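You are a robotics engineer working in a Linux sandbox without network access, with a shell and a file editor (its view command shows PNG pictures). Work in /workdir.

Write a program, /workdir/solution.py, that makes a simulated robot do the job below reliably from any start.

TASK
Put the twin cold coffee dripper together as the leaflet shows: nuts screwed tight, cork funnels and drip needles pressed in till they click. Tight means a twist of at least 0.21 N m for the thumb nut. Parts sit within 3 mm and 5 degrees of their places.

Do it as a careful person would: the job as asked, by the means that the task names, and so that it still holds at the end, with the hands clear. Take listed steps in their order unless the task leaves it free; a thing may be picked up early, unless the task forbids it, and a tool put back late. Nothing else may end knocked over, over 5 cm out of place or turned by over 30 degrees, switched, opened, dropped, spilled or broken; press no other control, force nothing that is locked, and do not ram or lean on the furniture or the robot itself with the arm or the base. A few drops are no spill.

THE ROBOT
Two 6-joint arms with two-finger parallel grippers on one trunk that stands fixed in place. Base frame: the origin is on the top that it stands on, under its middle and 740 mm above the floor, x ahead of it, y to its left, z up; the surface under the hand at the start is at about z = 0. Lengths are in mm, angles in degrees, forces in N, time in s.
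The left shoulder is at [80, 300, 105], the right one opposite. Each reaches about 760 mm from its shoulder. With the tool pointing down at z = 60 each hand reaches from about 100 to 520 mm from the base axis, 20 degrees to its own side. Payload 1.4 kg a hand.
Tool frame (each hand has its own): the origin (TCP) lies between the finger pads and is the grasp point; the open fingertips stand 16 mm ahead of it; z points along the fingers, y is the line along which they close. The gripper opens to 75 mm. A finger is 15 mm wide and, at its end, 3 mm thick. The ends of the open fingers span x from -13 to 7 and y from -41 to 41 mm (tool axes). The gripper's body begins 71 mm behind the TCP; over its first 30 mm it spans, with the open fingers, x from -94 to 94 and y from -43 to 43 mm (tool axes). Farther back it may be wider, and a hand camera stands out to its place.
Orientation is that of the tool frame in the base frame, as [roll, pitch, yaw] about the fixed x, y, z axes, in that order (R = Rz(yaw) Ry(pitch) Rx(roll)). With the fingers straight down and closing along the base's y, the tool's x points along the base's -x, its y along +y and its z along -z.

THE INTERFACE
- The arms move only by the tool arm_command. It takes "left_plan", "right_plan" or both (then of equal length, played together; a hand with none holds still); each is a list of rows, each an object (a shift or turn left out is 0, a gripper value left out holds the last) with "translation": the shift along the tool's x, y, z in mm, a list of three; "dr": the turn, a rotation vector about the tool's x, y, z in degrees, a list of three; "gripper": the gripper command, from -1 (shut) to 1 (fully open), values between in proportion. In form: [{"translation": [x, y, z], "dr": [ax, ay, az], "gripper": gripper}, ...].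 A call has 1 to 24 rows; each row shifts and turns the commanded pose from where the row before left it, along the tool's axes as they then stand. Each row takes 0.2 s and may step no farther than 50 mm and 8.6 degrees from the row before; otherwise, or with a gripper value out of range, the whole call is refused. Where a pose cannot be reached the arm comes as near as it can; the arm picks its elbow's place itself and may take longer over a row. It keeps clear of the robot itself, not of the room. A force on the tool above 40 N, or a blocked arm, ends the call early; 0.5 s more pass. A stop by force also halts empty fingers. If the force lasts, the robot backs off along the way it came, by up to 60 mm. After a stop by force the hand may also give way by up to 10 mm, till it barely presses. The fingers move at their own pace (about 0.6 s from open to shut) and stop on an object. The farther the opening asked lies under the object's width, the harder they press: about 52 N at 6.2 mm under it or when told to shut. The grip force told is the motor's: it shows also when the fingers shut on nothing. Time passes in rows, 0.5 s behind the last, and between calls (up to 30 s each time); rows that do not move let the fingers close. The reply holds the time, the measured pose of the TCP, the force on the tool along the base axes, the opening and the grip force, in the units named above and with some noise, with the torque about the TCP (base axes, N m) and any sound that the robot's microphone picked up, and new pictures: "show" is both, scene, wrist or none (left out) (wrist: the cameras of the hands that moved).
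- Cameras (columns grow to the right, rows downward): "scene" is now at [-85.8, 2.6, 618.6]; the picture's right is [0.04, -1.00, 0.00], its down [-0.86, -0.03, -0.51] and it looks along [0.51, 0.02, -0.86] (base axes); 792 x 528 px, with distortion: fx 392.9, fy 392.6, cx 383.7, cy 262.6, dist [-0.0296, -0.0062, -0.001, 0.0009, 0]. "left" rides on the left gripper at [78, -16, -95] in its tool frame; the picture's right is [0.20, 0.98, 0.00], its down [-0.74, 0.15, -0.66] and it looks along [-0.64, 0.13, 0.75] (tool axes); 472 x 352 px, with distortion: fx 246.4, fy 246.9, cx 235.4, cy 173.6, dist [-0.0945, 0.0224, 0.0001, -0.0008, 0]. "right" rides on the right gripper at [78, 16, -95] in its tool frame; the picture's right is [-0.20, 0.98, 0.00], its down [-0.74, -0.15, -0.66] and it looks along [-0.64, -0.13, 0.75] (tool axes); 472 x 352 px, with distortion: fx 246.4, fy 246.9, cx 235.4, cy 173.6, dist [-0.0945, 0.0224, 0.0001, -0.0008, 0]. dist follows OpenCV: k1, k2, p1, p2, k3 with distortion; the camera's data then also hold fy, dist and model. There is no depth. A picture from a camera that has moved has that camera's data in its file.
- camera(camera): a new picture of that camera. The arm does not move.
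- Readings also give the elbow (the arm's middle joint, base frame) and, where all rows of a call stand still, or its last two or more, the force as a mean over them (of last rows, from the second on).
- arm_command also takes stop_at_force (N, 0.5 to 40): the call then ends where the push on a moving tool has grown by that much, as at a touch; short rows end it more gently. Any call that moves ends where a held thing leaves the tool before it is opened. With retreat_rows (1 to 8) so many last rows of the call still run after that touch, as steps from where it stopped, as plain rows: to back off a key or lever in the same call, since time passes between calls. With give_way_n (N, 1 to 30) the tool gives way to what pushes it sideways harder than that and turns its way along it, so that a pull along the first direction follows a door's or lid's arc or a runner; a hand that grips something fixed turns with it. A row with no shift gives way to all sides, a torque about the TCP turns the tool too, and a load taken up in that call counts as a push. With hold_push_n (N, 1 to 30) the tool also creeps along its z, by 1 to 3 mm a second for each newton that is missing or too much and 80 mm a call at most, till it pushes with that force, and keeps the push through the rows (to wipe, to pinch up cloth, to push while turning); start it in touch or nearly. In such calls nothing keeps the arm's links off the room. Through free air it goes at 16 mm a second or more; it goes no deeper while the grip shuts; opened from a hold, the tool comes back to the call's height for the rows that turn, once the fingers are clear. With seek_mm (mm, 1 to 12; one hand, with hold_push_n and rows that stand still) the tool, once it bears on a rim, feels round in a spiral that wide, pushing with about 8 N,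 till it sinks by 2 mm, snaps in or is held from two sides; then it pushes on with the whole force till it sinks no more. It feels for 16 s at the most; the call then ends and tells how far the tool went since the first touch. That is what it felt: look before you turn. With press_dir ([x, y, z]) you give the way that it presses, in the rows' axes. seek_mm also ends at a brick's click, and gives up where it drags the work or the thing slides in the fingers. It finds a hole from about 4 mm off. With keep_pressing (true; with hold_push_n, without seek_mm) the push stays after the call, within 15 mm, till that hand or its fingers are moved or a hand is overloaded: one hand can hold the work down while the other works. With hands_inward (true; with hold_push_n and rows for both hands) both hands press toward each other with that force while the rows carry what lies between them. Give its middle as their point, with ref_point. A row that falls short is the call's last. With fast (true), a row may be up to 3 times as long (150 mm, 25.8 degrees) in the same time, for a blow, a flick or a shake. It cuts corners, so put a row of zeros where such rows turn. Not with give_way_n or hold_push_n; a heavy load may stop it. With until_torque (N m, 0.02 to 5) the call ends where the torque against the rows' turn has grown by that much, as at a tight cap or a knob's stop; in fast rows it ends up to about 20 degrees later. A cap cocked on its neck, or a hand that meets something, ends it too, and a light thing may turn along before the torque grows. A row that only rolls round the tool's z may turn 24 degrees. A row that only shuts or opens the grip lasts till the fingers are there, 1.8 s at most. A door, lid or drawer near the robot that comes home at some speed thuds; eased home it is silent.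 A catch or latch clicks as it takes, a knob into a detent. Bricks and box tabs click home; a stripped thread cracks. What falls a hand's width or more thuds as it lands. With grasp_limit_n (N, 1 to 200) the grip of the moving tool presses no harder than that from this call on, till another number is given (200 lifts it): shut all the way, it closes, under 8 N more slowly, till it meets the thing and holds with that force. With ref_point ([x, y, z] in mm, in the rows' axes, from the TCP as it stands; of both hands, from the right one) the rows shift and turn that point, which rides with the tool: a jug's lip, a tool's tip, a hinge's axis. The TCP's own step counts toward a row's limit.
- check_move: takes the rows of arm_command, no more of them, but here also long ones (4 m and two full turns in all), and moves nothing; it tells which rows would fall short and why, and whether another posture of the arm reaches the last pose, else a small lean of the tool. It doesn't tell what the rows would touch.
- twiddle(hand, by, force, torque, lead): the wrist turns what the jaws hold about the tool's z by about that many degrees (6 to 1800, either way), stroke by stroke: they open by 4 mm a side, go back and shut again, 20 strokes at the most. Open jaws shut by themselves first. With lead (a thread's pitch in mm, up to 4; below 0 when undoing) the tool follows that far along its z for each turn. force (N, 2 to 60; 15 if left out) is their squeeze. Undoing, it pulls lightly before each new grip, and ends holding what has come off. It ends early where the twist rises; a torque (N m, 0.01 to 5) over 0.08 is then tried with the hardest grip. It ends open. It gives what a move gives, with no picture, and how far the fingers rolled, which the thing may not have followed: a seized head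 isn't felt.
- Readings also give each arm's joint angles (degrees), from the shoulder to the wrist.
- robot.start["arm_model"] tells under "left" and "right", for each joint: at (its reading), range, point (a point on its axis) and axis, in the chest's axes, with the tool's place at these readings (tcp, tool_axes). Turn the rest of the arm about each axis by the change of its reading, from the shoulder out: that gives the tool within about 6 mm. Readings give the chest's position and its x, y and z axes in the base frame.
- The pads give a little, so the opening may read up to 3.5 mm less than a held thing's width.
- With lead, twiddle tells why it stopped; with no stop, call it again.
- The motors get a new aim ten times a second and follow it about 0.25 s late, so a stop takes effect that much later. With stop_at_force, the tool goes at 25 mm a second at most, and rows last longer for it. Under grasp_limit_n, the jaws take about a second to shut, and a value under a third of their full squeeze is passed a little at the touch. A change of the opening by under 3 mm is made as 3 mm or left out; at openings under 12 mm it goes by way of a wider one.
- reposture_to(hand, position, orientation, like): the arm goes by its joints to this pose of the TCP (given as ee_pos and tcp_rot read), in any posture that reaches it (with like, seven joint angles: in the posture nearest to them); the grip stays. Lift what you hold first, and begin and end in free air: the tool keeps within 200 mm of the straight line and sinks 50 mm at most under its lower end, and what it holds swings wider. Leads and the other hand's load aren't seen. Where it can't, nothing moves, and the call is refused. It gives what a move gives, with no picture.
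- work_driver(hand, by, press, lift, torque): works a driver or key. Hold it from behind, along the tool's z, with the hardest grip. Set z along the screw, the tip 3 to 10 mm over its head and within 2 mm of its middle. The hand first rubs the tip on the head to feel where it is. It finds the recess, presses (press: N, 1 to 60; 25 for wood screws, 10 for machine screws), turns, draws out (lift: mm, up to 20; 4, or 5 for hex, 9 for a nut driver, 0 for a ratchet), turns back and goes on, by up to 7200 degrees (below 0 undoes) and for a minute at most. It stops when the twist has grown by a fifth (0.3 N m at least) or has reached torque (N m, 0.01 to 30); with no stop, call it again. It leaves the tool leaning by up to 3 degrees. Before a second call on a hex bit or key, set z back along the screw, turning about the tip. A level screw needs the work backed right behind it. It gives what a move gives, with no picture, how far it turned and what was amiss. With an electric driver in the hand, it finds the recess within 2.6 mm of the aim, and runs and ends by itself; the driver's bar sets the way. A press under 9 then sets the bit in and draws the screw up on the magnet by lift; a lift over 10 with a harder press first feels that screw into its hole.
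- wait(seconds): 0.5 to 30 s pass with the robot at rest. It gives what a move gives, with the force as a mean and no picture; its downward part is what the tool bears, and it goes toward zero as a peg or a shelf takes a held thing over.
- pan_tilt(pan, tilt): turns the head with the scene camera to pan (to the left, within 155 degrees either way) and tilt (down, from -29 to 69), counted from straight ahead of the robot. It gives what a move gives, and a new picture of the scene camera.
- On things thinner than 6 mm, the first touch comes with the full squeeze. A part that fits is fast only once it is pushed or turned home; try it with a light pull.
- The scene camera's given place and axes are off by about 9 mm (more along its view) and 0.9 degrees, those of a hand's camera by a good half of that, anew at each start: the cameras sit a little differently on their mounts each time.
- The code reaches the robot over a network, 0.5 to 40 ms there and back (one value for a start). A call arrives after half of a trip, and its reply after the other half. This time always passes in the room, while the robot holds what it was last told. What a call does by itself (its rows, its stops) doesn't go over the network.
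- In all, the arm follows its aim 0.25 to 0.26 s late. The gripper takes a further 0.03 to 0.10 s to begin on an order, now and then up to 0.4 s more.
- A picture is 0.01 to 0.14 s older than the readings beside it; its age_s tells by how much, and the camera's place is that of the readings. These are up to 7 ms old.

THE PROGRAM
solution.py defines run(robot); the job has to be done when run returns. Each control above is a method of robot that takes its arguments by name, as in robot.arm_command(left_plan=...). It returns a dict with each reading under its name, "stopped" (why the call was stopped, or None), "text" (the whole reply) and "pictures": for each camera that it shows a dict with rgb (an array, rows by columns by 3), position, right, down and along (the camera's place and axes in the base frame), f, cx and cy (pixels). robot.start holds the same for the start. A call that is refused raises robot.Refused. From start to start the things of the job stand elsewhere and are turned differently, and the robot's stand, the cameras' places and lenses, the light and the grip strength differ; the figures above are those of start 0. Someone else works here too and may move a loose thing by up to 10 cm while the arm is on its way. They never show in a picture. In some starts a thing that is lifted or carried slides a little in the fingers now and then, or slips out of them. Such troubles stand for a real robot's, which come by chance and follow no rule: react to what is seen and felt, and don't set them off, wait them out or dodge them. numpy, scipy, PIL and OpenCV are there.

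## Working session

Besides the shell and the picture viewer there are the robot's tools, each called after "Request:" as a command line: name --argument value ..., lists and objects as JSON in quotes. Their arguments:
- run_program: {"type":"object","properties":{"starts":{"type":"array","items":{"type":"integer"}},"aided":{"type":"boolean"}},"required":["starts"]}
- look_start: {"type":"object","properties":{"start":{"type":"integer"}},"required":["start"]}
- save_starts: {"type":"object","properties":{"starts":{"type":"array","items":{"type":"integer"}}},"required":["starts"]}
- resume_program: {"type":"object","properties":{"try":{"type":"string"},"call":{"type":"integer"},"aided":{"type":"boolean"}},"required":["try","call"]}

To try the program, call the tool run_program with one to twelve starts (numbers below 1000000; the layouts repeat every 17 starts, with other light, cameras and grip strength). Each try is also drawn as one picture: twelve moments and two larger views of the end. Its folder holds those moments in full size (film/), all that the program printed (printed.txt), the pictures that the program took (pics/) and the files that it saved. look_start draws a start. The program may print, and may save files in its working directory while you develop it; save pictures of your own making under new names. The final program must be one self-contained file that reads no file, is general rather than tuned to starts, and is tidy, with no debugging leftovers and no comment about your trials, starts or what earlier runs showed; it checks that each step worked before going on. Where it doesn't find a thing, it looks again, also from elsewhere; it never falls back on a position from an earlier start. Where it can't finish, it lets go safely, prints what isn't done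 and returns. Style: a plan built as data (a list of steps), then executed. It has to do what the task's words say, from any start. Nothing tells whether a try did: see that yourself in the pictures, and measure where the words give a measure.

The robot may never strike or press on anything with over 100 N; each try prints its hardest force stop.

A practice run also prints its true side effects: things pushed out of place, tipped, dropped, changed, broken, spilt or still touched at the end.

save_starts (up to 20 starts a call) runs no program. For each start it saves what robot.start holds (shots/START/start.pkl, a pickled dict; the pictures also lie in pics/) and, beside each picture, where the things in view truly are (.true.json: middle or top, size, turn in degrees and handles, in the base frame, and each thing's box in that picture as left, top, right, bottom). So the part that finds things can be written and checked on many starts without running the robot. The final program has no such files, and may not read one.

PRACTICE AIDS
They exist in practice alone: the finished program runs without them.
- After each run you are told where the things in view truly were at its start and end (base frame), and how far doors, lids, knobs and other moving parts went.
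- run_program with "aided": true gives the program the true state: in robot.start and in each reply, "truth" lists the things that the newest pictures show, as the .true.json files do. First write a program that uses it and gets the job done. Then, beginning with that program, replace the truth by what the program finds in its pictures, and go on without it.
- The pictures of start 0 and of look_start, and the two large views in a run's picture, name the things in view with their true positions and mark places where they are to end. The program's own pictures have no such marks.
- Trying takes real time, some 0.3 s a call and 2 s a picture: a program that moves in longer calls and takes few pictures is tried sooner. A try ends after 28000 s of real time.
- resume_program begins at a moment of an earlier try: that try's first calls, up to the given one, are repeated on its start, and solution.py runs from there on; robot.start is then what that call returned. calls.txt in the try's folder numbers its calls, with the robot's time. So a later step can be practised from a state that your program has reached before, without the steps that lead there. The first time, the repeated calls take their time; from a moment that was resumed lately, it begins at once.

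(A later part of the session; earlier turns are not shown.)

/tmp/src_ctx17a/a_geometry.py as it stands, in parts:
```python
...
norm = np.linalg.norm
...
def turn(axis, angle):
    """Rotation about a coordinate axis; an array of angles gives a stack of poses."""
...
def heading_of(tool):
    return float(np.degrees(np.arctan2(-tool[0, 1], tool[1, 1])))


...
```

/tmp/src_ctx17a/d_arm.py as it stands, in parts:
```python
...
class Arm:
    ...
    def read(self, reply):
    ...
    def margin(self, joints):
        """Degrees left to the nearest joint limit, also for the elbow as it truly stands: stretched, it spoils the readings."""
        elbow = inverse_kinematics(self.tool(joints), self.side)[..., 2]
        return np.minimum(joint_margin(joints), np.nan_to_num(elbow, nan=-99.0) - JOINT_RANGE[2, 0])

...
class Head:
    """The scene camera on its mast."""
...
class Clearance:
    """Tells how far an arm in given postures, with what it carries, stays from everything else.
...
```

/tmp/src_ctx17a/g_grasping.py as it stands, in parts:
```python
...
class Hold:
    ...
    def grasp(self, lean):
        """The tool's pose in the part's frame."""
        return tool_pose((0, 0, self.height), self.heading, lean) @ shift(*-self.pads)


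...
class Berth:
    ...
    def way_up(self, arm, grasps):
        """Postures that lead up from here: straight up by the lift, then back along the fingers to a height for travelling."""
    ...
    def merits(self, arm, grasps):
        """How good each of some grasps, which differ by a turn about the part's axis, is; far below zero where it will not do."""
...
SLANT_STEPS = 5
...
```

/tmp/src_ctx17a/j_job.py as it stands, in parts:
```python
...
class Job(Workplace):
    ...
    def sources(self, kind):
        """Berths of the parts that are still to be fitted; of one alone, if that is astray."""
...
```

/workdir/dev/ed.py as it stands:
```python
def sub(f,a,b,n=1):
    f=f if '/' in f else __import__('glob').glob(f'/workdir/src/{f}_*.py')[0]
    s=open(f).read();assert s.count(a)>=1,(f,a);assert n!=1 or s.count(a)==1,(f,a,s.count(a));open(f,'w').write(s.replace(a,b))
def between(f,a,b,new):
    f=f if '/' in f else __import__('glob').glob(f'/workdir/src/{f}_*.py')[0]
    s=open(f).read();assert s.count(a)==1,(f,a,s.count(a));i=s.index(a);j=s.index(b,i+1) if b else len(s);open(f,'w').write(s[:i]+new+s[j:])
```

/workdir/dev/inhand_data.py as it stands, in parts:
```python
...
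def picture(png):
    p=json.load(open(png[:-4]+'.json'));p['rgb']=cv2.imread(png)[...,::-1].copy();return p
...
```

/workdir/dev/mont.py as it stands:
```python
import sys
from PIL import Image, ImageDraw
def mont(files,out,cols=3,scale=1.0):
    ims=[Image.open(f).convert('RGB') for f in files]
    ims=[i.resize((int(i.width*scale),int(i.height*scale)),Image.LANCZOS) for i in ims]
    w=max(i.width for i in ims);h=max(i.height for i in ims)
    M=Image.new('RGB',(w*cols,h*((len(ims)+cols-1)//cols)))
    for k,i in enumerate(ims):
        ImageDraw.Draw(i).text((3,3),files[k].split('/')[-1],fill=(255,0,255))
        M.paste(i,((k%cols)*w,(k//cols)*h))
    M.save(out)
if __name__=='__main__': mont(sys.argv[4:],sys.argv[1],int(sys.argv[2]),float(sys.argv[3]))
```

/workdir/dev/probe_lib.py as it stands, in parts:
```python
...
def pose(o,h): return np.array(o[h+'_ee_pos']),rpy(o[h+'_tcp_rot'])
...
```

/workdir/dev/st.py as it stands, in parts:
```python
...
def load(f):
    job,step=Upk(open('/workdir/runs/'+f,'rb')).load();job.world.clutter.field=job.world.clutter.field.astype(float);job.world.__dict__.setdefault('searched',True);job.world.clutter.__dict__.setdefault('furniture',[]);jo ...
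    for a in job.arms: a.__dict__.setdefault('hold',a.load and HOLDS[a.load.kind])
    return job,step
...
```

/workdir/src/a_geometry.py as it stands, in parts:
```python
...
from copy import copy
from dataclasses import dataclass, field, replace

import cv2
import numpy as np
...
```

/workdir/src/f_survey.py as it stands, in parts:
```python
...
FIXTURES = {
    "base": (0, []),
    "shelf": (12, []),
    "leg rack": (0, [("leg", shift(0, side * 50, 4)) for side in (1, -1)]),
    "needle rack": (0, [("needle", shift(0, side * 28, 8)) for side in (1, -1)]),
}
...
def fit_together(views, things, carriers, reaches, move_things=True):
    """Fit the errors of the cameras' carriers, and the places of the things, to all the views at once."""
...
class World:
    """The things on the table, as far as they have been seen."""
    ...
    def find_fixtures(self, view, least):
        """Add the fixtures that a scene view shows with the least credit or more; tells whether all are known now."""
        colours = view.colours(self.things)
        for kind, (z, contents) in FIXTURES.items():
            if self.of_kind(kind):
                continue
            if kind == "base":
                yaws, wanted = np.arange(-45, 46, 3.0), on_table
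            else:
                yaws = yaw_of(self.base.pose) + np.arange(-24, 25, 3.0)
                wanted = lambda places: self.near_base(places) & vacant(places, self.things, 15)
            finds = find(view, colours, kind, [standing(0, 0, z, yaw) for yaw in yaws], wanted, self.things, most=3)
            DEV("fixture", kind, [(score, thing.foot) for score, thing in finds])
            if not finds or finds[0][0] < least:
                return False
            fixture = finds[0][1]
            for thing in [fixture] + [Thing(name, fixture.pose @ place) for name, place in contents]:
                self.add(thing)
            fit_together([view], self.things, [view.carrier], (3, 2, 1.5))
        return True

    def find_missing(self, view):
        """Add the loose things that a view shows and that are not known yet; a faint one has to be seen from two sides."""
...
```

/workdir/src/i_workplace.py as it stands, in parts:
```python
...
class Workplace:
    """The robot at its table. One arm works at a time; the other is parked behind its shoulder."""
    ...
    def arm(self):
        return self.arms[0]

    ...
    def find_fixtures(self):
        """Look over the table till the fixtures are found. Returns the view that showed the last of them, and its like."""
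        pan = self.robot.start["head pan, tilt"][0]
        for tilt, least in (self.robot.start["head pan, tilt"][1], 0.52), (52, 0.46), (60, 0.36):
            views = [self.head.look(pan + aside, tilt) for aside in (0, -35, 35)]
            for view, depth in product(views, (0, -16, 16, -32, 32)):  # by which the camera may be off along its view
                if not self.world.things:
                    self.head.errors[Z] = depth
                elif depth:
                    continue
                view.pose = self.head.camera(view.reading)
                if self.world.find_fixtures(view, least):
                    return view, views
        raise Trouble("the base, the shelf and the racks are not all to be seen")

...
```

```bash
cd /workdir && export OMP_NUM_THREADS=1 OPENBLAS_NUM_THREADS=1; cat > /tmp/e.py <<'E'
exec(open('/workdir/dev/ed.py').read())
sub('a','from dataclasses import dataclass, field, replace\n','from dataclasses import dataclass, field, replace\nfrom itertools import product\n')
sub('f','finds[0][0] < least:','finds[0][0] < least + 0.17 * (kind == "base"):  # the camera is calibrated on the base')
sub('i','''        pan = self.robot.start["head pan, tilt"][0]
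        for tilt, least in (self.robot.start["head pan, tilt"][1], 0.52), (52, 0.46), (60, 0.36):''','''        pan, first_tilt = self.robot.start["head pan, tilt"]
        for tilt, least in (first_tilt, 0.5), (52, 0.44), (60, 0.34):''')
E
python3 /tmp/e.py; cat > /tmp/z.py <<'E'
exec(open('/workdir/dev/st.py').read())
DEV=lambda *a: a[0] in('fixture','found') and print(a[0],a[1],np.round(a[2][0][0],2) if a[0]=='fixture' else a[2:],a[2][0][1] if a[0]=='fixture' else '')
for run in sys.argv[1:]:
    P=sorted(glob.glob(f'/workdir/runs/{run}/pics/*scene.png'))[1:4]
    class R:
        start={'head pan, tilt':(0,59)}
        def pan_tilt(s,**k): return {'pictures':{'scene':picture(P.pop(0))}}
    w=Workplace.__new__(Workplace);w.robot=R();w.world=World();w.head=Head(w.robot,[]);t0=time.time()
    v,_=w.find_fixtures();w.world.find_missing(v);fit_together([v],w.world.things,[w.head],(3,2,1.5));print(run,w.head.errors,time.time()-t0,[(t.kind,t.foot) for t in w.world.things if t.kind in FIXTURES])
E
python3 /tmp/z.py 065_start83 060_start67
```

```text
fixture base 0.41 [348.27 156.02   0.  ]
fixture base 0.38 [347.47 162.21   0.  ]
fixture base 0.34 [346.49 153.51   0.  ]
fixture base 0.78 [347.99 166.87   0.  ]
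fixture shelf 0.75 [241.4  173.89  12.  ]
fixture leg rack 0.63 [491.13 177.95   0.  ]
fixture needle rack 0.72 [232.49 -38.78   0.  ]
found tank (array([ 557.56, -156.96,    0.  ]), np.float64(0.6799128847393593)) 
found tank (array([304.15, 378.69,   0.  ]), np.float64(0.6383301188025123)) 
found cork (array([ 131.  , -132.78,    0.  ]), np.float64(0.9165471719648546)) 
found cork (array([452.37, 449.96,   0.  ]), np.float64(0.755714193014651)) 
found filter (array([265.72, 548.65,   0.  ]), np.float64(0.7832363511191457)) 
found filter (array([482.41,  -7.69,   0.  ]), np.float64(0.735961119444263)) 
found lid (array([549.72, 445.46,   0.  ]), np.float64(0.8742074193436059)) 
found lid (array([355.01, -33.22,   0.  ]), np.float64(0.8107230575404778)) 
found flask (array([184.46, 429.05,   0.  ]), np.float64(0.710987572980557)) 
found flask (array([ 54.89, 102.6 ,   0.  ]), np.float64(0.5897851806527591)) 
found cup (array([ 372.07, -130.39,    0.  ]), np.float64(0.6296259340533479)) 
found cup (array([515.42, 559.86,   0.  ]), np.float64(0.5432216684413237)) 
found nut (array([166.85, 267.43,   0.  ]), np.float64(0.8820123916946815)) 
found nut (array([311.84, 455.74,   0.  ]), np.float64(0.7591343365331644)) 
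065_start83 [ -0.55 -12.01 -30.99   0.59  -0.06   0.05] 15.26867413520813 [('base', array([372.43, 175.74,  -0.  ])), ('shelf', array([246.71, 174.5 ,  12.  ])), ('leg rack', array([493.49, 176.78,  -0.  ])), ('needle rack', array([233.35, -39.99,   0.  ]))]
fixture base 0.61 [378.96 273.4    0.  ]
fixture base 0.59 [379.77 272.18   0.  ]
fixture base 0.77 [378.12 276.51   0.  ]
fixture shelf 0.79 [245.75 269.93  12.  ]
fixture leg rack 0.59 [491.32 267.36   0.  ]
fixture needle rack 0.73 [229.95  52.47   0.  ]
found tank (array([483.77, 466.89,   0.  ]), np.float64(0.7175246678643667)) 
found tank (array([578.28, -11.8 ,   0.  ]), np.float64(0.6910234293500501)) 
found cork (array([409.43, -26.76,   0.  ]), np.float64(0.8289450451679037)) 
found cork (array([311.6 , 548.03,   0.  ]), np.float64(0.7218409241493062)) 
found filter (array([235.42, -37.91,   0.  ]), np.float64(0.7966144393146608)) 
found filter (array([399.12, 476.9 ,   0.  ]), np.float64(0.6866846776979897)) 
found lid (array([476.86, 143.18,   0.  ]), np.float64(0.877877551944108)) 
found lid (array([503.29, 582.9 ,   0.  ]), np.float64(0.8485557414508473)) 
found flask (array([283.88, 641.71,   0.  ]), np.float64(0.7643159597385718)) 
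found flask (array([133.71, -33.8 ,   0.  ]), np.float64(0.6955927661522674)) 
found cup (array([373.42,  60.84,   0.  ]), np.float64(0.6645097938215219)) 
found nut (array([149.47, 265.6 ,   0.  ]), np.float64(0.8378425597154883)) 
060_start67 [ 0.06  5.63 14.16 -0.12  0.39 -0.3 ] 9.47481632232666 [('base', array([372.17, 266.95,  -0.  ])), ('shelf', array([246.79, 267.54,  12.  ])), ('leg rack', array([492.75, 266.33,  -0.  ])), ('needle rack', array([230.51,  52.21,   0.  ]))]
```

```bash
cd /workdir && export OMP_NUM_THREADS=1 OPENBLAS_NUM_THREADS=1; grep -v "^  #" runs/065_start88/log.txt | grep -A22 "STEP fit the right cup state_296" | cut -c1-200; ls runs/065_start88/*.jpg | tail -4; python3 dev/mont.py /tmp/m.jpg 2 0.8 $(ls runs/065_start88/*.jpg | tail -2) runs/065_start88/v001*
```

```text
STEP fit the right cup state_296.pkl sim 681.8 real 1139
take cup [538.27 651.79   0.  ] left 17.43 42.0 60.0 to [372.63 223.19 118.  ] 0.0
route 2 [ 29.24  28.71  63.97  45.4  -19.59 -24.  ]
review cup [538.27 651.79   0.  ] [-2.45  1.77  0.  ] 0.76
   pic v094_approach.jpg
review cup [535.83 653.56   0.  ] [  3.95 -20.11   0.  ] 0.14
lost cup [535.83 653.56   0.  ]
   pic v095_look.jpg
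found cup [521.1 735.2   0. ] 0.57
TROUBLE fit the right cup neither hand can get at the cup
STEP fit the right cup state_301.pkl sim 693.7 real 1153
TROUBLE fit the right cup neither hand can get at the cup
STEP fit the right cup state_303.pkl sim 696.4 real 1156
TROUBLE fit the right cup neither hand can get at the cup
STEP fit the right cup state_305.pkl sim 699.2 real 1159
TROUBLE fit the right cup neither hand can get at the cup
STEP fit the right cup state_307.pkl sim 702.0 real 1162
TROUBLE fit the right cup neither hand can get at the cup
STEP fit the right cup state_309.pkl sim 704.6 real 1165
TROUBLE fit the right cup neither hand can get at the cup
STEP fit the right cup state_311.pkl sim 707.4 real 1169
TROUBLE fit the right cup neither hand can get at the cup
STEP fit the right cup state_313.pkl sim 710.2 real 1172
runs/065_start88/v092_seat.jpg
runs/065_start88/v093_verify.jpg
runs/065_start88/v094_approach.jpg
runs/065_start88/v095_look.jpg
```

View /tmp/m.jpg

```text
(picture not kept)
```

```bash
cd /workdir && export OMP_NUM_THREADS=1 OPENBLAS_NUM_THREADS=1; sed -n 296,418p src/d_arm.py; cat > /tmp/z.py <<'E'
exec(open('/workdir/dev/st.py').read())
job,step=load('065_start88/state_301.pkl');w=job.world
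src=job.sources('cup')[0];arm=[a for a in job.arms if a.name=='left'][0]
print(w.clutter.furniture[0].foot)
for lean in (30,38,46,54,62,70,78):
    turns=np.arange(-180,180,10.);g=turn(Z,turns)@src.hold.grasp(lean);ways=src.way_up(arm,g);m=arm.margin(ways).min(1)
    for k in np.flatnonzero(m>0):
        c=Clearance(arm,src.obstacles,src.clutter,75,None,src.close,())(ways[k][[0,-SLANT_STEPS-1,-4,-1]])
        print(lean,round(heading_of(src.pose@g[k])),round(m[k]),c.min(0),c[:,2])
E
python3 /tmp/z.py
```

```text
# ---------------------------------------------------------------------------
# Keeping clear of things
# ---------------------------------------------------------------------------
ROBOT_BODY = [Thing("mast", standing(-40, 0), Shape([Round(52, 0, 700)]))] + [
    Thing("arm foot", standing(60, side * ARM_SPACING), Shape([Round(50, 0, 130), Block(36, 100, 0, 6)])) for side in (1, -1)]
KEEP_OUT = [Thing("mast", standing(-20, 0), Shape([Round(60, 0, 700)]))] + [  # the body as the robot guards it
    Thing("arm foot", standing(66, side * ARM_SPACING), Shape([Round(56, 0, 110), Block(43, 118, 0, 58)])) for side in (1, -1)]
PARKED = {side: np.array([135.0 * side, 20.0, 55.0, 75.0, 0.0, 0.0]) for side in (1, -1)}
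PARKED_ARMS = {side: Thing("upper arm", link_poses(PARKED[side], side)[1], Shape([Round(48, 0, 290)])) for side in (1, -1)}
SELF_GAP = 8.0  # the robot refuses to come nearer than this to its own upper arm
CLOSE_BONUS = 8.0
THINGS, BODY, CLUTTER, HAND_HEIGHT, LOAD_HEIGHT = range(5)  # the gaps that a Clearance tells
TRAVEL_ROOM = np.array([28.0, 22.0, 28.0, 112.0, 112.0])  # high enough to pass over any loose part


def gaps(points, radii, obstacles):
    """For each of a stack of point sets, the smallest gap to the obstacles, up to 60 mm."""
    gap = np.full(len(points), 60.0)
    for thing in obstacles:
        near = thing.near(points, 60 + radii)
        if near.any():
            distance = np.full(near.shape, np.inf)
            distance[near] = thing.distance(points[near])
            gap = np.minimum(gap, (distance - radii).min(1))
    return gap


def carried(links, *parts):
    """Middles and radii of the balls that ride on the given links, for a stack of postures."""
    points = [balls[:, :3] @ links[link][:, :3, :3].transpose(0, 2, 1) + links[link][:, None, :3, 3] for link, balls in parts]
    return np.concatenate(points, 1), np.concatenate([balls[:, 3] for link, balls in parts])


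def lowest(points, radii):
    return (points[..., 2] - radii).min(1)


class Clearance:
    """Tells how far an arm in given postures, with what it carries, stays from everything else.

    The hand is meant to come close to the things in `close`, so its gaps to those count for more.
    The cargo, given as points in the tool frame, is not checked against its mates.
    """

    def __init__(self, arm, obstacles, clutter, opening, cargo=None, close=(), mates=()):
        self.arm, self.clutter, self.close, self.mates = arm, [clutter], list(close), mates
        self.obstacles = [thing for thing in obstacles if thing not in close and thing is not arm.load] + clutter.furniture
        self.hand, self.held = (6, arm.hand_balls(opening)), [] if cargo is None else [(6, np.c_[cargo, np.zeros(len(cargo))])]
        self.upper_end = (1, np.array(LINK_BALLS[1][2:], float))
        self.limbs = [(link, np.array(balls, float)) for link, balls in LINK_BALLS.items() if link > 1]

    def __call__(self, joints):
        flat = np.reshape(joints, (-1, 6))
        usable = joint_margin(flat) > -1
        found = np.full((len(flat), len(TRAVEL_ROOM)), -999.0)
        if usable.any():
            found[usable] = self.smallest_gaps(flat[usable])
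        for posture in self.arm.shunned:
            found[:, BODY] = np.fmin(found[:, BODY], travel(flat, posture) / 2 - 15)
        return found.reshape(np.shape(joints)[:-1] + found.shape[1:])

    def smallest_gaps(self, joints):
        links = self.arm.links(joints)
        arm, hand, front = carried(links, self.upper_end, *self.limbs), carried(links, self.hand), carried(links, self.hand, *self.held)
        things = [gaps(*hand, self.obstacles), gaps(*hand, self.close) + CLOSE_BONUS, gaps(*arm, self.obstacles + self.close)]
        if self.held:
            things.append(gaps(*carried(links, *self.held), [thing for thing in self.obstacles + self.close if thing not in self.mates]))
        return np.c_[np.min(things, 0), self.guarded_gaps(joints), np.minimum(gaps(*front, self.clutter), gaps(*arm, self.clutter)),
                     np.minimum(lowest(*hand), lowest(*carried(links, *self.limbs))), lowest(*front)]

    def guarded_gaps(self, joints):
        """The gaps to the robot itself, which it reckons from the readings of the joints."""
        links, body = link_poses(joints, self.arm.side), KEEP_OUT + [PARKED_ARMS[-self.arm.side]]
        front = carried(links, self.hand, *self.held)
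        along, offset = links[1][:, None, :3, 2], front[0] - links[1][:, None, :3, 3]
        beside = offset - along * np.clip((offset * along).sum(-1, keepdims=True), 0, LINKS[2][2, 3])
        return np.min([(norm(beside, axis=-1) - front[1]).min(1) - LINK_BALLS[1][0][3] - SELF_GAP, gaps(*front, body),
                       gaps(*carried(links, *self.limbs), body), gaps(*carried(links, self.upper_end), KEEP_OUT[:1])], 0)


def travel(a, b):
    return norm((np.asarray(a) - b) * JOINT_LEVER, axis=-1)


def find_route(start, goal, clearance, room=TRAVEL_ROOM):
    """Waypoints from one posture to another that keep room around the arm, less near both ends."""
    start_gaps, goal_gaps = clearance(np.array([start, goal])) - 1.5

    def roomy(path):
        near_ends = np.minimum(start_gaps + 0.12 * travel(path, start)[:, None], goal_gaps + 0.12 * travel(path, goal)[:, None])
        return (clearance(path) >= np.minimum(room, near_ends)).all()

    def free(a, b):
        path = np.linspace(a, b, int(travel(a, b) / 14) + 3)
        return all(roomy(path[k::3]) for k in range(3))

    if free(start, goal):
        return [goal]
    random = np.random.default_rng(0)
    raised = [np.r_[end[0], TRAVEL_POSTURE[1:]] for end in (start, goal)]
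    vias = [end + share * (high - end) for share in (0.25, 0.5, 1.0) for end, high in zip((start, goal), raised)]
    vias[4:4] = [(start + goal) / 2 + share * ((raised[0] + raised[1]) - (start + goal)) / 2 for share in (0.3, 0.6)]
    trees = [[[start]], [[goal]]]
    for attempt in range(250):
        if attempt < len(vias):
            via = vias[attempt]
        else:
            ends = random.permutation([start, goal, *raised])
            via = ends[0] + random.uniform(0, 0.7) * (ends[1] - ends[0]) + random.normal(0, [12, 10, 10, 12, 10, 15])
        if not roomy(via[None]):
            continue
        branches = []
        for tree in trees:
            nearest = sorted(tree, key=lambda branch: travel(branch[-1], via) + 40 * len(branch))[:3]
            branch = next((branch for branch in nearest if free(branch[-1], via)), None)
            if branch:
                tree.append(branch + [via])
                branches.append(branch)
        if len(branches) == 2:
            return (branches[0] + [via] + branches[1][::-1])[1:]
    if room[THINGS] > 15:
        return find_route(start, goal, clearance, room - 9)
    raise Trouble("there is no free way for the arm")
[394.59 698.45   0.  ]
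46 20 3 [-52.32  60.   -79.16  42.28  42.28] [-79.16 -76.18 -59.63 -36.33]
46 30 15 [-34.16  60.   -64.45  42.28  42.28] [-64.45 -60.49 -47.81 -29.54]
46 40 19 [-18.42  60.   -61.06  42.28  42.28] [-61.06 -47.82 -37.71 -25.37]
46 50 18 [-18.08  50.5  -50.78  42.28  42.28] [-50.78 -46.26 -36.72 -28.25]
46 60 12 [-14.94  26.79 -51.03  42.28  42.28] [-51.03 -47.39 -37.14 -37.14]
54 10 22 [-67.44  60.   -86.55  40.27  40.27] [-77.27 -86.55 -62.84 -49.51]
54 20 33 [-51.84  60.   -78.73  40.27  40.27] [-76.06 -78.73 -55.07 -44.99]
54 30 39 [-34.84  60.   -64.08  40.27  40.27] [-64.08 -60.3  -48.27 -38.23]
54 40 41 [-33.81  60.   -66.55  40.27  40.27] [-66.55 -51.16 -42.08 -34.93]
54 50 41 [-21.86  60.   -56.19  40.27  40.27] [-56.19 -45.73 -42.14 -40.27]
54 60 37 [-17.81  60.   -52.78  40.27  40.27] [-52.78 -47.93 -43.69 -44.99]
54 70 30 [-11.13  55.19 -48.57  40.27  40.27] [-48.57 -41.18 -45.45 -34.37]
54 80 16 [ -2.02  27.59 -45.36  40.27  40.27] [-45.36 -39.86 -34.33 -18.82]
62 0 26 [-50.33  60.   -81.47  22.66  22.66] [-73.23 -81.47 -75.31 -54.58]
62 10 40 [-66.28  60.   -87.24  22.66  22.66] [-69.18 -87.24 -69.68 -50.28]
62 20 48 [-52.3   60.   -79.14  22.66  22.66] [-72.74 -79.14 -61.74 -45.2 ]
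62 30 53 [-51.31  60.   -67.88  22.66  22.66] [-67.88 -63.8  -54.35 -44.72]
62 40 55 [-33.14  60.   -76.4   22.66  22.66] [-76.4  -59.68 -49.07 -45.01]
62 50 55 [-24.83  60.   -65.68  22.66  22.66] [-65.68 -59.68 -49.18 -41.88]
62 60 52 [-20.07  60.   -49.55  22.66  22.66] [-49.17 -49.17 -49.55 -25.23]
62 70 46 [-12.6   60.   -48.18  22.66  22.66] [-48.18 -43.24 -43.03  -3.07]
62 80 36 [ -2.66  60.   -42.93  22.66  22.66] [-42.93 -41.01 -25.6   13.79]
62 90 18 [-10.61  60.   -38.57  22.66  22.66] [-38.57 -37.86  -9.53  16.36]
70 -10 10 [-38.32  60.   -91.71   5.39   5.39] [-91.33 -82.02 -91.71 -73.73]
70 0 24 [-50.18  60.   -86.55   5.39   5.39] [-82.73 -75.83 -86.55 -63.19]
70 10 34 [-62.73  60.   -81.93   5.39   5.39] [-81.93 -73.6  -79.57 -50.99]
70 20 47 [-58.74  60.   -82.26   5.39   5.39] [-82.26 -74.39 -66.16 -38.52]
70 30 53 [-43.94  60.   -84.75   5.39   5.39] [-84.75 -67.73 -59.38 -43.09]
70 40 49 [-36.94  60.   -85.16   5.39   5.39] [-85.16 -73.94 -58.21 -51.51]
70 50 49 [-36.16  60.   -72.8    5.39   5.39] [-72.8  -71.98 -55.38 -36.07]
70 60 53 [-21.68  60.   -56.78   5.39   5.39] [-56.78 -56.78 -50.37 -15.91]
70 70 46 [-13.65  60.   -48.99   5.39   5.39] [-48.99 -45.71 -39.15  11.09]
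70 80 33 [ -3.56  60.   -38.62   5.39   5.39] [-38.62 -38.62 -22.18  24.39]
70 90 24 [-25.71  60.   -31.95   5.39   5.39] [-31.95 -31.95   0.01   2.64]
70 100 5 [ -9.13  60.   -44.09   5.39   5.39] [-28.41 -28.41  -7.38 -44.09]
78 -10 10 [ -44.63   60.   -106.42  -11.21  -11.21] [ -98.89  -89.36 -106.42  -85.  ]
78 0 17 [-52.86  60.   -98.36 -11.21 -11.21] [-89.35 -85.15 -98.36 -66.87]
78 10 28 [-57.14  60.   -84.61 -11.21 -11.21] [-84.61 -79.36 -84.07 -53.55]
78 20 42 [-57.29  60.   -83.21 -11.21 -11.21] [-83.21 -77.22 -75.34 -41.2 ]
78 30 41 [-53.05  60.   -88.59 -11.21 -11.21] [-88.59 -81.48 -75.71 -46.3 ]
78 40 36 [-52.86  60.   -83.94 -11.21 -11.21] [-83.94 -83.94 -71.54 -53.3 ]
78 50 37 [-43.87  60.   -68.89 -11.21 -11.21] [-68.89 -68.89 -60.73 -30.64]
78 60 42 [-24.86  60.   -54.9  -11.21 -11.21] [-54.13 -54.13 -54.9   -4.55]
78 70 42 [-14.25  60.   -49.5  -11.21 -11.21] [-49.5  -49.2  -36.38  17.74]
78 80 28 [ -3.43  60.   -38.97 -11.21 -11.21] [-38.97 -38.97 -20.38  23.5 ]
78 90 17 [-23.54  60.   -32.12 -11.21 -11.21] [-32.12 -32.12   4.71  -6.47]
78 100 8 [ -7.36  60.   -60.16 -11.21 -11.21] [-28.5  -28.5  -21.49 -60.16]
```

```bash
cd /workdir && export OMP_NUM_THREADS=1 OPENBLAS_NUM_THREADS=1; cat > /tmp/z.py <<'E'
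exec(open('/workdir/dev/st.py').read())
job,step=load('065_start88/state_301.pkl');w=job.world
src=job.sources('cup')[0];arm=[a for a in job.arms if a.name=='left'][0]
for hold in (src.hold,replace(src.hold,depth=11,height=62)):
  s=replace(src,hold=hold)
  for lean in (42,46,50,54,58,62,66):
    turns=np.arange(-180,180,3.);g=turn(Z,turns)@hold.grasp(lean);ways=s.way_up(arm,g);m=arm.margin(ways).min(1);M=s.merits(arm,g)
    k=M.argmax()
    c=Clearance(arm,s.obstacles,s.clutter,75,None,s.close,())(ways[k][[0,-SLANT_STEPS-1,-4,-1]])
    print(lean,round(heading_of(s.pose@g[k])),round(m[k]),round(M[k]),c.min(0),c[:,0])
E
python3 /tmp/z.py; sed -n 1,75p src/d_arm.py
```

```text
42 -180 -121 -999 [-999. -999. -999. -999. -999.] [-999. -999. -999. -999.]
46 63 9 -563 [-13.5   22.69 -50.33  42.28  42.28] [-13.5  -10.2   -4.9   -1.67]
50 75 10 -558 [ -6.22  18.67 -49.51  42.6   42.6 ] [-6.22 -6.22  4.27 17.91]
54 84 6 -543 [  2.25  49.62 -44.36  40.27  40.27] [ 2.25  2.25 10.37 27.36]
58 84 21 -540 [  2.08  44.46 -42.93  31.44  31.44] [ 2.08  2.08  2.76 34.59]
62 81 35 -544 [ -2.59  60.   -42.42  22.66  22.66] [-1.54 -1.54 -2.59 37.14]
66 81 36 -544 [ -6.05  60.   -39.65  13.96  13.96] [-1.76 -1.76 -6.05 39.31]
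42 -180 -121 -999 [-999. -999. -999. -999. -999.] [-999. -999. -999. -999.]
46 63 9 -562 [-15.59  23.79 -48.26  53.14  53.14] [-15.59  -7.63  -5.53   1.13]
50 75 10 -556 [ -7.39  21.1  -47.6   53.1   53.1 ] [-7.39 -4.33  9.01 23.21]
54 84 5 -543 [  1.89  54.38 -43.17  50.38  50.38] [ 1.89  1.89 15.13 31.22]
58 87 14 -33 [  5.57  60.   -39.97  41.15  41.15] [ 5.57  5.57  8.77 42.96]
62 93 6 -532 [ -3.5   60.   -29.12  31.95  31.95] [11.08 12.21 -3.5  51.3 ]
66 81 36 -543 [ -6.13  60.   -38.25  22.81  22.81] [-2.5  -2.5  -6.13 41.4 ]


# ---------------------------------------------------------------------------
# The arms
# ---------------------------------------------------------------------------
class Trouble(Exception):
    """A step did not go as planned."""


class DeadEnd(Trouble):
    """A step cannot be done, and trying it again would not help."""


FULL_OPENING = 75.0
JOINT_LEVER = np.radians([450, 450, 400, 260, 200, 100])  # mm that the hand moves for a degree
JOINT_FLEX = np.array([0, 0.06, 0.04, 0.7, 0.7, 0])  # degrees per N m that the motors do not see
TRAVEL_POSTURE = np.array([0.0, -30.0, 90.0, 78.0, 0.0, 0.0])

# The left hand's camera and fingers in its tool frame; the right hand is their mirror image.
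CAMERA_MOUNT = shift(77.85, -16.15, -95.2)
CAMERA_MOUNT[:3, :3] = Rotation.from_matrix([[0.2028, -0.7388, -0.6426], [0.9792, 0.1535, 0.1326], [0, -0.6561, 0.7546]]).as_matrix()
FINGER_HULL = np.array([[5.5, 0, 16.5], [5.5, 3, 16.5], [5.7, 7.7, -12], [6, 25, -52], [6, 25, -74], [-60, 25, -64],
                        [-60, 3, -46], [-8.5, 3, 12.5], [-8.5, 0, 12.5], [-60, 0, -46], [-60, 0, -64], [6, 0, -64]])
FINGER_OUTLINES = {
    -1: [[(5.4, -2.8, 16.15), (5.7, -7.65, -11.8), (5.85, -25.2, -54.2), (6.1, -25, -62.1), (-59.7, -24.8, -62.4)],
         [(5.4, -2.8, 16.15), (3.8, -0.3, 17.5), (-9.3, 0.3, 10.6), (-60, -3.1, -46.2)]],
    1: [[(4.5, 0.3, 15.85), (5.2, 3, 16.2), (5.5, 7.7, -11.5), (4.9, 23.8, -48.5), (3.5, 25.4, -73.85)],
        [(4.5, 0.3, 15.85), (-6.7, -0.4, 13.7), (-52.1, 2, -37.55)],
        [(6.7, -34.7, -64.4), (7.15, -22.8, -64.4)], [(-2.2, -35.5, -64.3), (-20, -35.3, -63.9)]],
}
LINK_BALLS = {
    1: [(0, 0, z, 46) for z in (0, 40, 80, 125, 170, 215, 264)],
    2: [(-40, 0, 40, 44)] + [(-60, 0, z, 36) for z in (85, 125, 165, 205)],
    3: [(0, 0, 0, 42), (0, 0, 40, 42)],
    4: [(-45, 0, 0, 34), (-72, 0, 0, 34)],
    5: [(0, 0, 0, 42), (0, 0, 40, 40)],
}
HAND_BALLS = [(x, y, z, 21) for x, z in ((-76, -62), (-76, -82), (-44, -82), (-12, -82)) for y in (-26, 0, 26)]


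def polyline(corners, spacing):
    return np.vstack([segment(a, b, spacing) for a, b in zip(corners, corners[1:])])


@dataclass(eq=False)
class Fingers:
    """The outline of a hand's own fingers, as a thing that edges can be fitted to."""
    lines: np.ndarray
    pose: np.ndarray
    foot = np.zeros(3)

    def edges(self, eye, spacing):
        return apply(self.pose, self.lines[:, :3]), self.lines[:, 3:] @ self.pose[:3, :3].T


class Arm:
    """One arm: where its hand truly is, given what the motors read, and how to move it."""

    # Joint offsets, shift and tilt of the arm's foot, joint flex beyond the usual, shift of the hand.
    ERROR_SPREAD = np.array([0.5, 0.5, 0.5, 4, 4, 4, 8, 8, 5, 0.4, 0.4, 0.4, 0.04, 0.04, 0.3, 0.3, 3, 3, 3])

    def __init__(self, robot, name):
        self.robot, self.name, self.side = robot, name, SIDES[name]
        self.mount = np.diag([1.0, self.side, 1.0, 1.0]) @ CAMERA_MOUNT @ np.diag([self.side, 1.0, 1.0, 1.0])
        self.errors = np.zeros(len(self.ERROR_SPREAD))
        self.load = None
        self.hold = None  # how the load is held
        self.grip = None  # pose of the load in the tool frame
        self.bias = np.zeros(6)  # by how much the aim has to lead for the joints to arrive
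        self.clicked = False
        self.shunned = []  # postures at which something went wrong
        self.read(robot.start)
        self.aim = self.joints

    # -- where the hand is --------------------------------------------------
```

```bash
cd /workdir && for s in 77 78 79 87; do echo == $s; grep -v "^  #" runs/065_start$s/log.txt | awk '/STEP fit the right leg/{p=1} /STEP fit the shelf/{p=0} p' | grep "take\|truth\|SLID\|bring\|STEP" | cut -c1-150 | head -16; done; grep -h SLID -B3 runs/0[56]*/log.txt | grep "truth" | awk '{print $2}' | sort | uniq -c
```

```text
== 77
STEP fit the right leg state_126.pkl sim 291.1 real 464
take leg [491.92 224.49   4.  ] left 52.76 22.0 0.84 to [371.59 159.07   8.  ] 0.0
   truth leg [490.0, 220.0, 76.0] [4.0, 148.0] tilt 0 yaw -90.0 | believed-true [0.09 6.71] -0.1 tilt 0.0
   truth leg [459.0, 223.0, 145.0] [73.0, 217.0] tilt 1 yaw -90.0 | believed-true [-2.    4.44] 22.7 tilt 1.9
SLID [  8.12  -0.04 -18.37] 20.11
bring 27.24 -89.69
   truth leg [369.0, 84.0, 157.0] [83.0, 230.0] tilt 8 yaw -180.0 | believed-true [1.98 5.66] 7.1 tilt 9.2
   truth leg [378.0, 59.0, 88.0] [15.0, 162.0] tilt 3 yaw 180.0 | believed-true [1.29 3.61] 6.2 tilt 0.5
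SLID [-0.26  3.57 -3.62] 7.44
STEP fit the right leg state_142.pkl sim 322.2 real 506
take leg [379.12  60.89  -0.  ] left 53.82 18.0 -89.78 to [371.59 159.07   8.  ] 0.0
   truth leg [377.0, 56.0, 72.0] [0.0, 144.0] tilt 0 yaw 180.0 | believed-true [1.65 4.79] 1.2 tilt 0.0
   truth leg [368.0, 88.0, 173.0] [99.0, 248.0] tilt 9 yaw 180.0 | believed-true [1.9  6.64] 4.4 tilt 8.9
bring 26.61 0.22
   truth leg [344.0, 153.0, 179.0] [107.0, 251.0] tilt 0 yaw -91.0 | believed-true [0.79 5.78] 1.5 tilt 0.5
   truth leg [370.0, 153.0, 107.0] [35.0, 180.0] tilt 1 yaw -90.0 | believed-true [0.74 6.13] 1.1 tilt 0.3
== 78
STEP fit the right leg state_140.pkl sim 325.2 real 480
take leg [503.17 -28.46   4.  ] right 45.09 26.0 0.03 to [382.94 -93.1    8.  ] 0.0
   truth leg [490.0, -30.0, 76.0] [4.0, 148.0] tilt 0 yaw -90.0 | believed-true [13.24 -0.82] -0.3 tilt 0.0
   truth leg [434.0, -44.0, 180.0] [105.0, 256.0] tilt 10 yaw -90.0 | believed-true [12.46  1.63] 5.2 tilt 9.6
bring 25.82 -0.16
   truth leg [326.0, -96.0, 171.0] [98.0, 245.0] tilt 3 yaw -89.0 | believed-true [15.89  0.96] 7.5 tilt 1.0
SLID [-4.15  0.02 -4.7 ] 10.4
bring 28.28 -0.21
   truth leg [281.0, -200.0, 171.0] [98.0, 243.0] tilt 1 yaw -90.0 | believed-true [13.23  0.71] 3.1 tilt 0.9
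   truth leg [324.0, -199.0, 93.0] [20.0, 165.0] tilt 0 yaw -90.0 | believed-true [13.79 -0.62] 2.5 tilt 0.2
STEP fit the right leg state_161.pkl sim 373.5 real 541
take leg [ 341.01 -199.83    0.  ] right 54.59 18.0 -0.16 to [382.94 -93.1    8.  ] 0.0
   truth leg [327.0, -200.0, 72.0] [0.0, 144.0] tilt 0 yaw -90.0 | believed-true [14.25 -0.34] 1.7 tilt 0.0
   truth leg [302.0, -202.0, 172.0] [99.0, 244.0] tilt 1 yaw -90.0 | believed-true [14.16  1.24] 2.9 tilt 1.0
bring 26.16 -0.16
   truth leg [343.0, -94.0, 180.0] [108.0, 253.0] tilt 0 yaw -90.0 | believed-true [14.01  1.34] 1.4 tilt 0.5
== 79
STEP fit the right leg state_136.pkl sim 310.9 real 454
take leg [489.89  22.84   4.  ] right 42.22 36.0 0.67 to [ 370.25 -142.36    8.  ] 0.0
   truth leg [490.0, 20.0, 76.0] [4.0, 148.0] tilt 0 yaw -90.0 | believed-true [2.99 1.87] -0.3 tilt 0.0
   truth leg [432.0, 19.0, 168.0] [95.0, 240.0] tilt 2 yaw -90.0 | believed-true [1.72 2.44] 1.6 tilt 1.7
bring 26.17 0.19
   truth leg [310.0, -142.0, 179.0] [106.0, 251.0] tilt 1 yaw -89.0 | believed-true [3.24 0.63] 0.5 tilt 1.2
SLID [8.49 0.08 1.35] 5.51
bring 29.01 0.44
   truth leg [269.0, -262.0, 183.0] [108.0, 258.0] tilt 7 yaw -90.0 | believed-true [1.77 2.9 ] 3.1 tilt 0.2
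   truth leg [316.0, -261.0, 93.0] [19.0, 168.0] tilt 7 yaw -90.0 | believed-true [3.33 2.17] 3.0 tilt 0.4
STEP fit the right leg state_152.pkl sim 340.8 real 496
take leg [ 327.3  -259.26    0.  ] right 53.86 18.0 0.19 to [ 370.25 -142.36    8.  ] 0.0
take leg [ 314.99 -258.98    0.  ] right 53.84 18.0 0.24 to [ 370.25 -142.36    8.  ] 0.0
   truth leg [315.0, -261.0, 72.0] [0.0, 144.0] tilt 0 yaw -90.0 | believed-true [1.02 2.16] -0.1 tilt 0.0
   truth leg [288.0, -264.0, 175.0] [102.0, 247.0] tilt 1 yaw -90.0 | believed-true [0.11 2.83] 1.0 tilt 1.1
bring 24.84 0.19
== 87
STEP fit the right leg state_143.pkl sim 334.2 real 507
take leg [486.    17.09   4.  ] left 47.82 26.0 0.01 to [366.02 -47.85   8.  ] 0.0
   truth leg [490.0, 20.0, 76.0] [4.0, 148.0] tilt 0 yaw -90.0 | believed-true [-4.1 -1.9] 0.6 tilt 0.0
   truth leg [438.0, 31.0, 179.0] [104.0, 255.0] tilt 9 yaw -90.0 | believed-true [-5.32 -2.82] 5.2 tilt 9.4
bring 25.76 -0.08
   truth leg [316.0, -37.0, 168.0] [95.0, 241.0] tilt 7 yaw -92.0 | believed-true [-0.65 -0.96] 11.5 tilt 8.6
SLID [-4.55 -0.8  -8.35] 8.56
bring 27.94 -90.0
   truth leg [295.0, -113.0, 169.0] [93.0, 244.0] tilt 9 yaw -179.0 | believed-true [-2.86 -3.29] 6.1 tilt 9.1
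   truth leg [303.0, -172.0, 92.0] [20.0, 164.0] tilt 0 yaw 180.0 | believed-true [-4.42 -5.06] 1.0 tilt 0.3
STEP fit the right leg state_161.pkl sim 370.3 real 558
take leg [ 301.79 -181.32    0.  ] right 48.78 14.0 89.92 to [366.02 -47.85   8.  ] 0.0
   truth leg [306.0, -176.0, 72.0] [0.0, 144.0] tilt 0 yaw -180.0 | believed-true [-5.66 -4.02] 0.2 tilt 0.0
   truth leg [295.0, -206.0, 176.0] [102.0, 250.0] tilt 8 yaw -180.0 | believed-true [-5.27 -3.92] 2.9 tilt 8.7
bring 26.0 -0.08
   truth leg [338.0, -58.0, 173.0] [98.0, 248.0] tilt 9 yaw 91.0 | believed-true [-4.58 -2.07] 8.0 tilt 9.1
      4 cork
      7 cup
     14 flask
     14 leg
      4 lid
      5 needle
     14 nut
      3 shelf
      3 tank
```

```bash
cd /workdir && awk '/STEP fit the right tank state_427/{p=1} /lost tank/{p=0} p' runs/065_start77/log.txt | cut -c1-190 | grep -v "^route\|^free\|^settle\|^inhand" | tail -42
```

```text
   pic v151_inhand.jpg
  #435 arm_command left t=942.8 real=4.1 rows=8 F=[1.2, -0.7, 0.6] w=55.2 
   truth tank [368.0, 219.0, 256.0] [208.0, 304.0] tilt 1 yaw -38.0 | believed-true [1.48 5.89] 1.0 tilt 1.2
   pic v152_inhand.jpg
locate [-2.78  1.43  0.24 -0.3   0.31  0.51] 0.65 {('shelf', 0.0): array([1.97, 0.43]), ('cup', -50.0): array([-0.48,  0.03])}
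   pic v153_seat.jpg
goal [0. 0. 0.] [-1.1   1.9   0.22 -0.29  0.31  0.77]
  #436 arm_command left t=944.7 real=2.5 rows=4 F=[0.6, -1.1, 1.4] w=55.2 
poise [-2.29  0.87 -4.62]
  #437 arm_command left t=946.1 real=1.7 rows=4 F=[2.8, -0.3, 1.6] w=55.2 
poise [-1.06  0.48 -1.16]
  #438 arm_command left t=947.4 real=1.7 rows=4 F=[0.8, -0.8, 1.3] w=55.2 
poise [-0.18 -0.55 -0.25]
  #439 arm_command left t=948.5 real=1.3 rows=3 F=[2.4, -1.3, 2.1] w=55.2 
lower [-0.06 -0.57 18.01 -0.16  0.19  0.  ] 18 20.5
  #440 arm_command left t=949.3 real=0.9 rows=1 F=[3.6, 0.4, 3.3] w=55.2 
lower [-0.61 -0.66 15.91 -0.16  0.19 -0.1 ] 15.0 20.0
  #441 camera left t=None real=0.8 rows=0 F=None w=None {'taken': ''}
locate [ 3.54  0.09  4.36 -0.21 -0.43  0.08] 0.61 {('shelf', 0.0): array([ 0.75, -0.55]), ('cup', -50.0): array([-0.26,  0.35]), ('leg', -115.0): array([ 0.35, -0.4 ])}
   pic v154_seat.jpg
goal [0. 0. 0.] [ 4.09 -0.07  4.4  -0.21 -0.43  0.18]
  #442 arm_command left t=951.2 real=2.5 rows=4 F=[1.9, -0.6, 1.0] w=55.2 
poise [-0.67 -0.2   1.11]
  #443 arm_command left t=952.5 real=2.4 rows=4 F=[3.2, -0.6, 2.7] w=55.2 
lower [ 0.7  -0.52  3.05 -0.35 -0.33  0.34] 1 3.5
  #444 arm_command left t=953.5 real=3.2 rows=2 F=[1.2, 0.2, 2.2] w=55.2 
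lower [ 0.63 -0.61  2.73 -0.5  -0.81  0.28] -2.0 2.8
  #445 arm_command left t=954.2 real=2.9 rows=1 F=[2.2, 0.0, 2.1] w=55.2 
  #446 arm_command left t=955.7 real=3.2 rows=4 F=[0.6, 0.6, 1.1] w=75.0 {'heard': 'thud'}
  #447 arm_command left t=958.3 real=2.9 rows=10 F=[-0.3, 1.6, -2.2] w=75.0 
locate [-2.79  0.6  -1.56 -0.05  0.38  0.08] 0.15 {('shelf', 0.0): array([0.78, 0.17])}
   pic v155_seat.jpg
VERIFY fit the right tank [  1.45  -8.61  -3.01 -10.65  -1.21  -0.  ] 0.03 0.08
   pic v156_verify.jpg
   truth tank [369.0, 321.0, 226.0] [179.0, 274.0] tilt 0 yaw -111.0 | believed-true [  2.34 -96.93] 0.0 tilt 0.0
  #448 arm_command left t=964.3 real=6.4 rows=23 F=[1.6, 0.7, 1.9] w=75.0 
  #449 arm_command left t=968.6 real=4.6 rows=14 F=[-0.2, 0.0, 1.3] w=75.0 
examined tank [371.34 224.07 226.5 ] [363.73 222.24 204.16] 19.61 0.12
   truth tank [369.0, 321.0, 226.0] [179.0, 274.0] tilt 0 yaw -111.0 | believed-true [ -5.27 -98.76] -19.6 tilt 19.6
   pic v157_examine.jpg
   pic v158_examine.jpg
INSPECT [ -7.61  -1.84 -22.34   2.17 -19.49   0.01]
```

```bash
cd /workdir && cat > dev/sight.py <<'E'
import glob,re,sys,collections,numpy as np
np.set_printoptions(precision=1,suppress=True,linewidth=200)
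def nums(s): return np.array([float(x) for x in re.findall(r'-?\d+\.?\d*(?:e-?\d+)?',s)])
F=collections.defaultdict(list);D=collections.defaultdict(list)
for f in sorted(sum([glob.glob(f'/workdir/runs/{p}*/log.txt') for p in sys.argv[1:]],[])):
    first=None
    for l in open(f):
        if l.startswith('STEP'): kind=l.split()[-6]
        if l.startswith('bring'): first=None
        if l.startswith('locate'): ag=nums(l.split(']')[1])[0]
        if l.startswith('goal'):
            g=nums(l)[3:6]
            if first is None: first=g;F[kind].append((g,ag,f.split('/')[-2]))
            else: D[kind].append((g-first,ag,f.split('/')[-2]))
for name,T in(('first',F),('later-first',D)):
  for k,v in T.items():
    a=np.array([x[0] for x in v]);print(name,k,len(v),'mean',a.mean(0),'sd',a.std(0),'agree',np.percentile([x[1] for x in v],[0,10,50])*100)
    for x in sorted(v,key=lambda x:-(abs(x[0][2]) if name=='first' else np.linalg.norm(x[0])))[:3]: print('      ',*x,end='')
    print()
E
python3 dev/sight.py 052 054 058 060 065
```

```text
first flask 97 mean [-0.7  0.5 -0.9] sd [1.1 1.1 0.6] agree [75. 85. 90.]
       [ 0.2 -0.7 -2.3] 0.94 052_start34       [-2.3  1.2 -2.1] 0.88 065_start78       [-0.5  0.6 -2. ] 0.88 060_start75
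first cork 92 mean [ 0.3  0.4 -1.1] sd [0.8 1.  0.5] agree [79. 85. 90.]
       [-0.4  0.1 -2.7] 0.86 052_start34       [-0.9  1.5 -2.1] 0.87 065_start78       [ 0.3  0.5 -1.8] 0.87 060_start69
first leg 91 mean [-0.5  0.4 -0.1] sd [1.2 1.1 0.6] agree [75. 79. 84.]
       [1.4 1.2 1.3] 0.92 060_start76       [-1.3 -0.8 -1.1] 0.84 065_start88       [ 0.3 -2.1  1.1] 0.84 065_start78
first shelf 47 mean [-1.3  0.5  0.9] sd [1.3 1.3 0.4] agree [75.  78.2 86. ]
       [-2.1  1.7  1.9] 0.87 054_start55       [-2.5  3.2  1.9] 0.91 060_start72       [-2.8  0.2  1.8] 0.85 065_start78
first nut 88 mean [-0.3  0.4  0. ] sd [1.3 0.9 0.6] agree [78. 80. 83.]
       [ 0.6 -0.6 -1.7] 0.86 052_start32       [-2.   0.2 -1.4] 0.78 054_start48       [ 0.4 -0.8  1.4] 0.83 054_start52
first cup 81 mean [-0.5  0.5 -0.1] sd [1.2 1.1 0.5] agree [77. 80. 84.]
       [ 1.   2.4 -1.6] 0.9 058_start62       [-2.1  1.3  1.3] 0.82 058_start61       [-0.4  1.5  1.1] 0.87 058_start64
first filter 80 mean [-0.7  0.6 -0.4] sd [1.1 1.4 0.6] agree [59. 71. 77.]
       [-0.1  2.9 -1.7] 0.83 058_start62       [ 1.2  3.6 -1.5] 0.73 058_start62       [-1.5 -0.6 -1.4] 0.64 052_start31
first tank 82 mean [-0.7  0.7 -0.2] sd [1.1 1.7 0.9] agree [ 0.  37.4 75.5]
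       [-3.5  8.   4.3] 0.66 060_start72       [ 0.7 -0.4 -2.5] 0.3 060_start68       [ 0.2  1.7 -1.8] 0.35 052_start31
first needle 82 mean [-0.9  1.4 -0.1] sd [1.3 1.6 0.7] agree [ 0.   9.1 16. ]
       [-0.2 -1.   1.7] 0.24 052_start27       [1.4 2.6 1.7] 0.2 052_start27       [0.2 1.4 1.7] 0.2 058_start63
first lid 81 mean [ 1.6  1.1 -0.5] sd [1.5 1.7 0.8] agree [60. 66. 73.]
       [ 1.8  0.5 -2.3] 0.68 058_start62       [ 0.3  0.2 -2. ] 0.66 065_start79       [ 3.7  0.3 -1.9] 0.71 060_start73
later-first tank 93 mean [ 0.3 -0.1  0.2] sd [1.6 1.4 1.1] agree [ 1.  51.2 73. ]
       [10.7  0.1 -0.6] 0.52 065_start77       [ 1.9 -6.7 -4.2] 0.71 060_start72       [ 2.6 -6.1 -4. ] 0.71 065_start87
later-first needle 144 mean [ 1.1 -0.7 -0.3] sd [1.9 1.7 0.6] agree [ 0. 11. 56.]
       [ 7.6 -7.3 -1.2] 0.49 060_start76       [ 6.8 -6.9 -2.3] 0.43 052_start27       [ 7.1 -6.7 -1.4] 0.49 060_start76
later-first lid 80 mean [ 0.3 -0.2  0.5] sd [1.3 0.9 0.6] agree [45. 53. 63.]
       [ 7.9 -4.3 -2.5] 0.52 052_start32       [ 6.4 -4.7 -1.9] 0.59 058_start66       [ 2.7 -0.7  0.2] 0.67 065_start84
later-first leg 4 mean [-0.1  0.5  0.4] sd [0.4 0.3 0.3] agree [83.  83.6 85.5]
       [-0.6  0.8  0.6] 0.86 060_start72       [0.5 0.2 0.8] 0.85 065_start77       [-0.1  0.7  0.1] 0.88 052_start28
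later-first shelf 11 mean [0. 0. 0.] sd [0. 0. 0.] agree [85. 89. 89.]
       [0. 0. 0.] 0.89 052_start28       [0. 0. 0.] 0.89 052_start28       [0. 0. 0.] 0.89 052_start28
later-first nut 19 mean [0.3 0.2 0.2] sd [0.4 0.7 0.3] agree [78.  80.6 84. ]
       [0.8 1.6 0.4] 0.83 058_start63       [0.7 1.6 0. ] 0.84 052_start29       [0.9 1.1 0.4] 0.83 058_start63
later-first flask 8 mean [ 0.3 -0.3  0.5] sd [0.4 0.6 0.3] agree [77.  79.8 83. ]
       [ 1.2 -1.4  1.1] 0.83 054_start53       [ 0.3 -0.8  0.8] 0.81 052_start36       [ 0.5 -0.4  0.4] 0.77 065_start87
```

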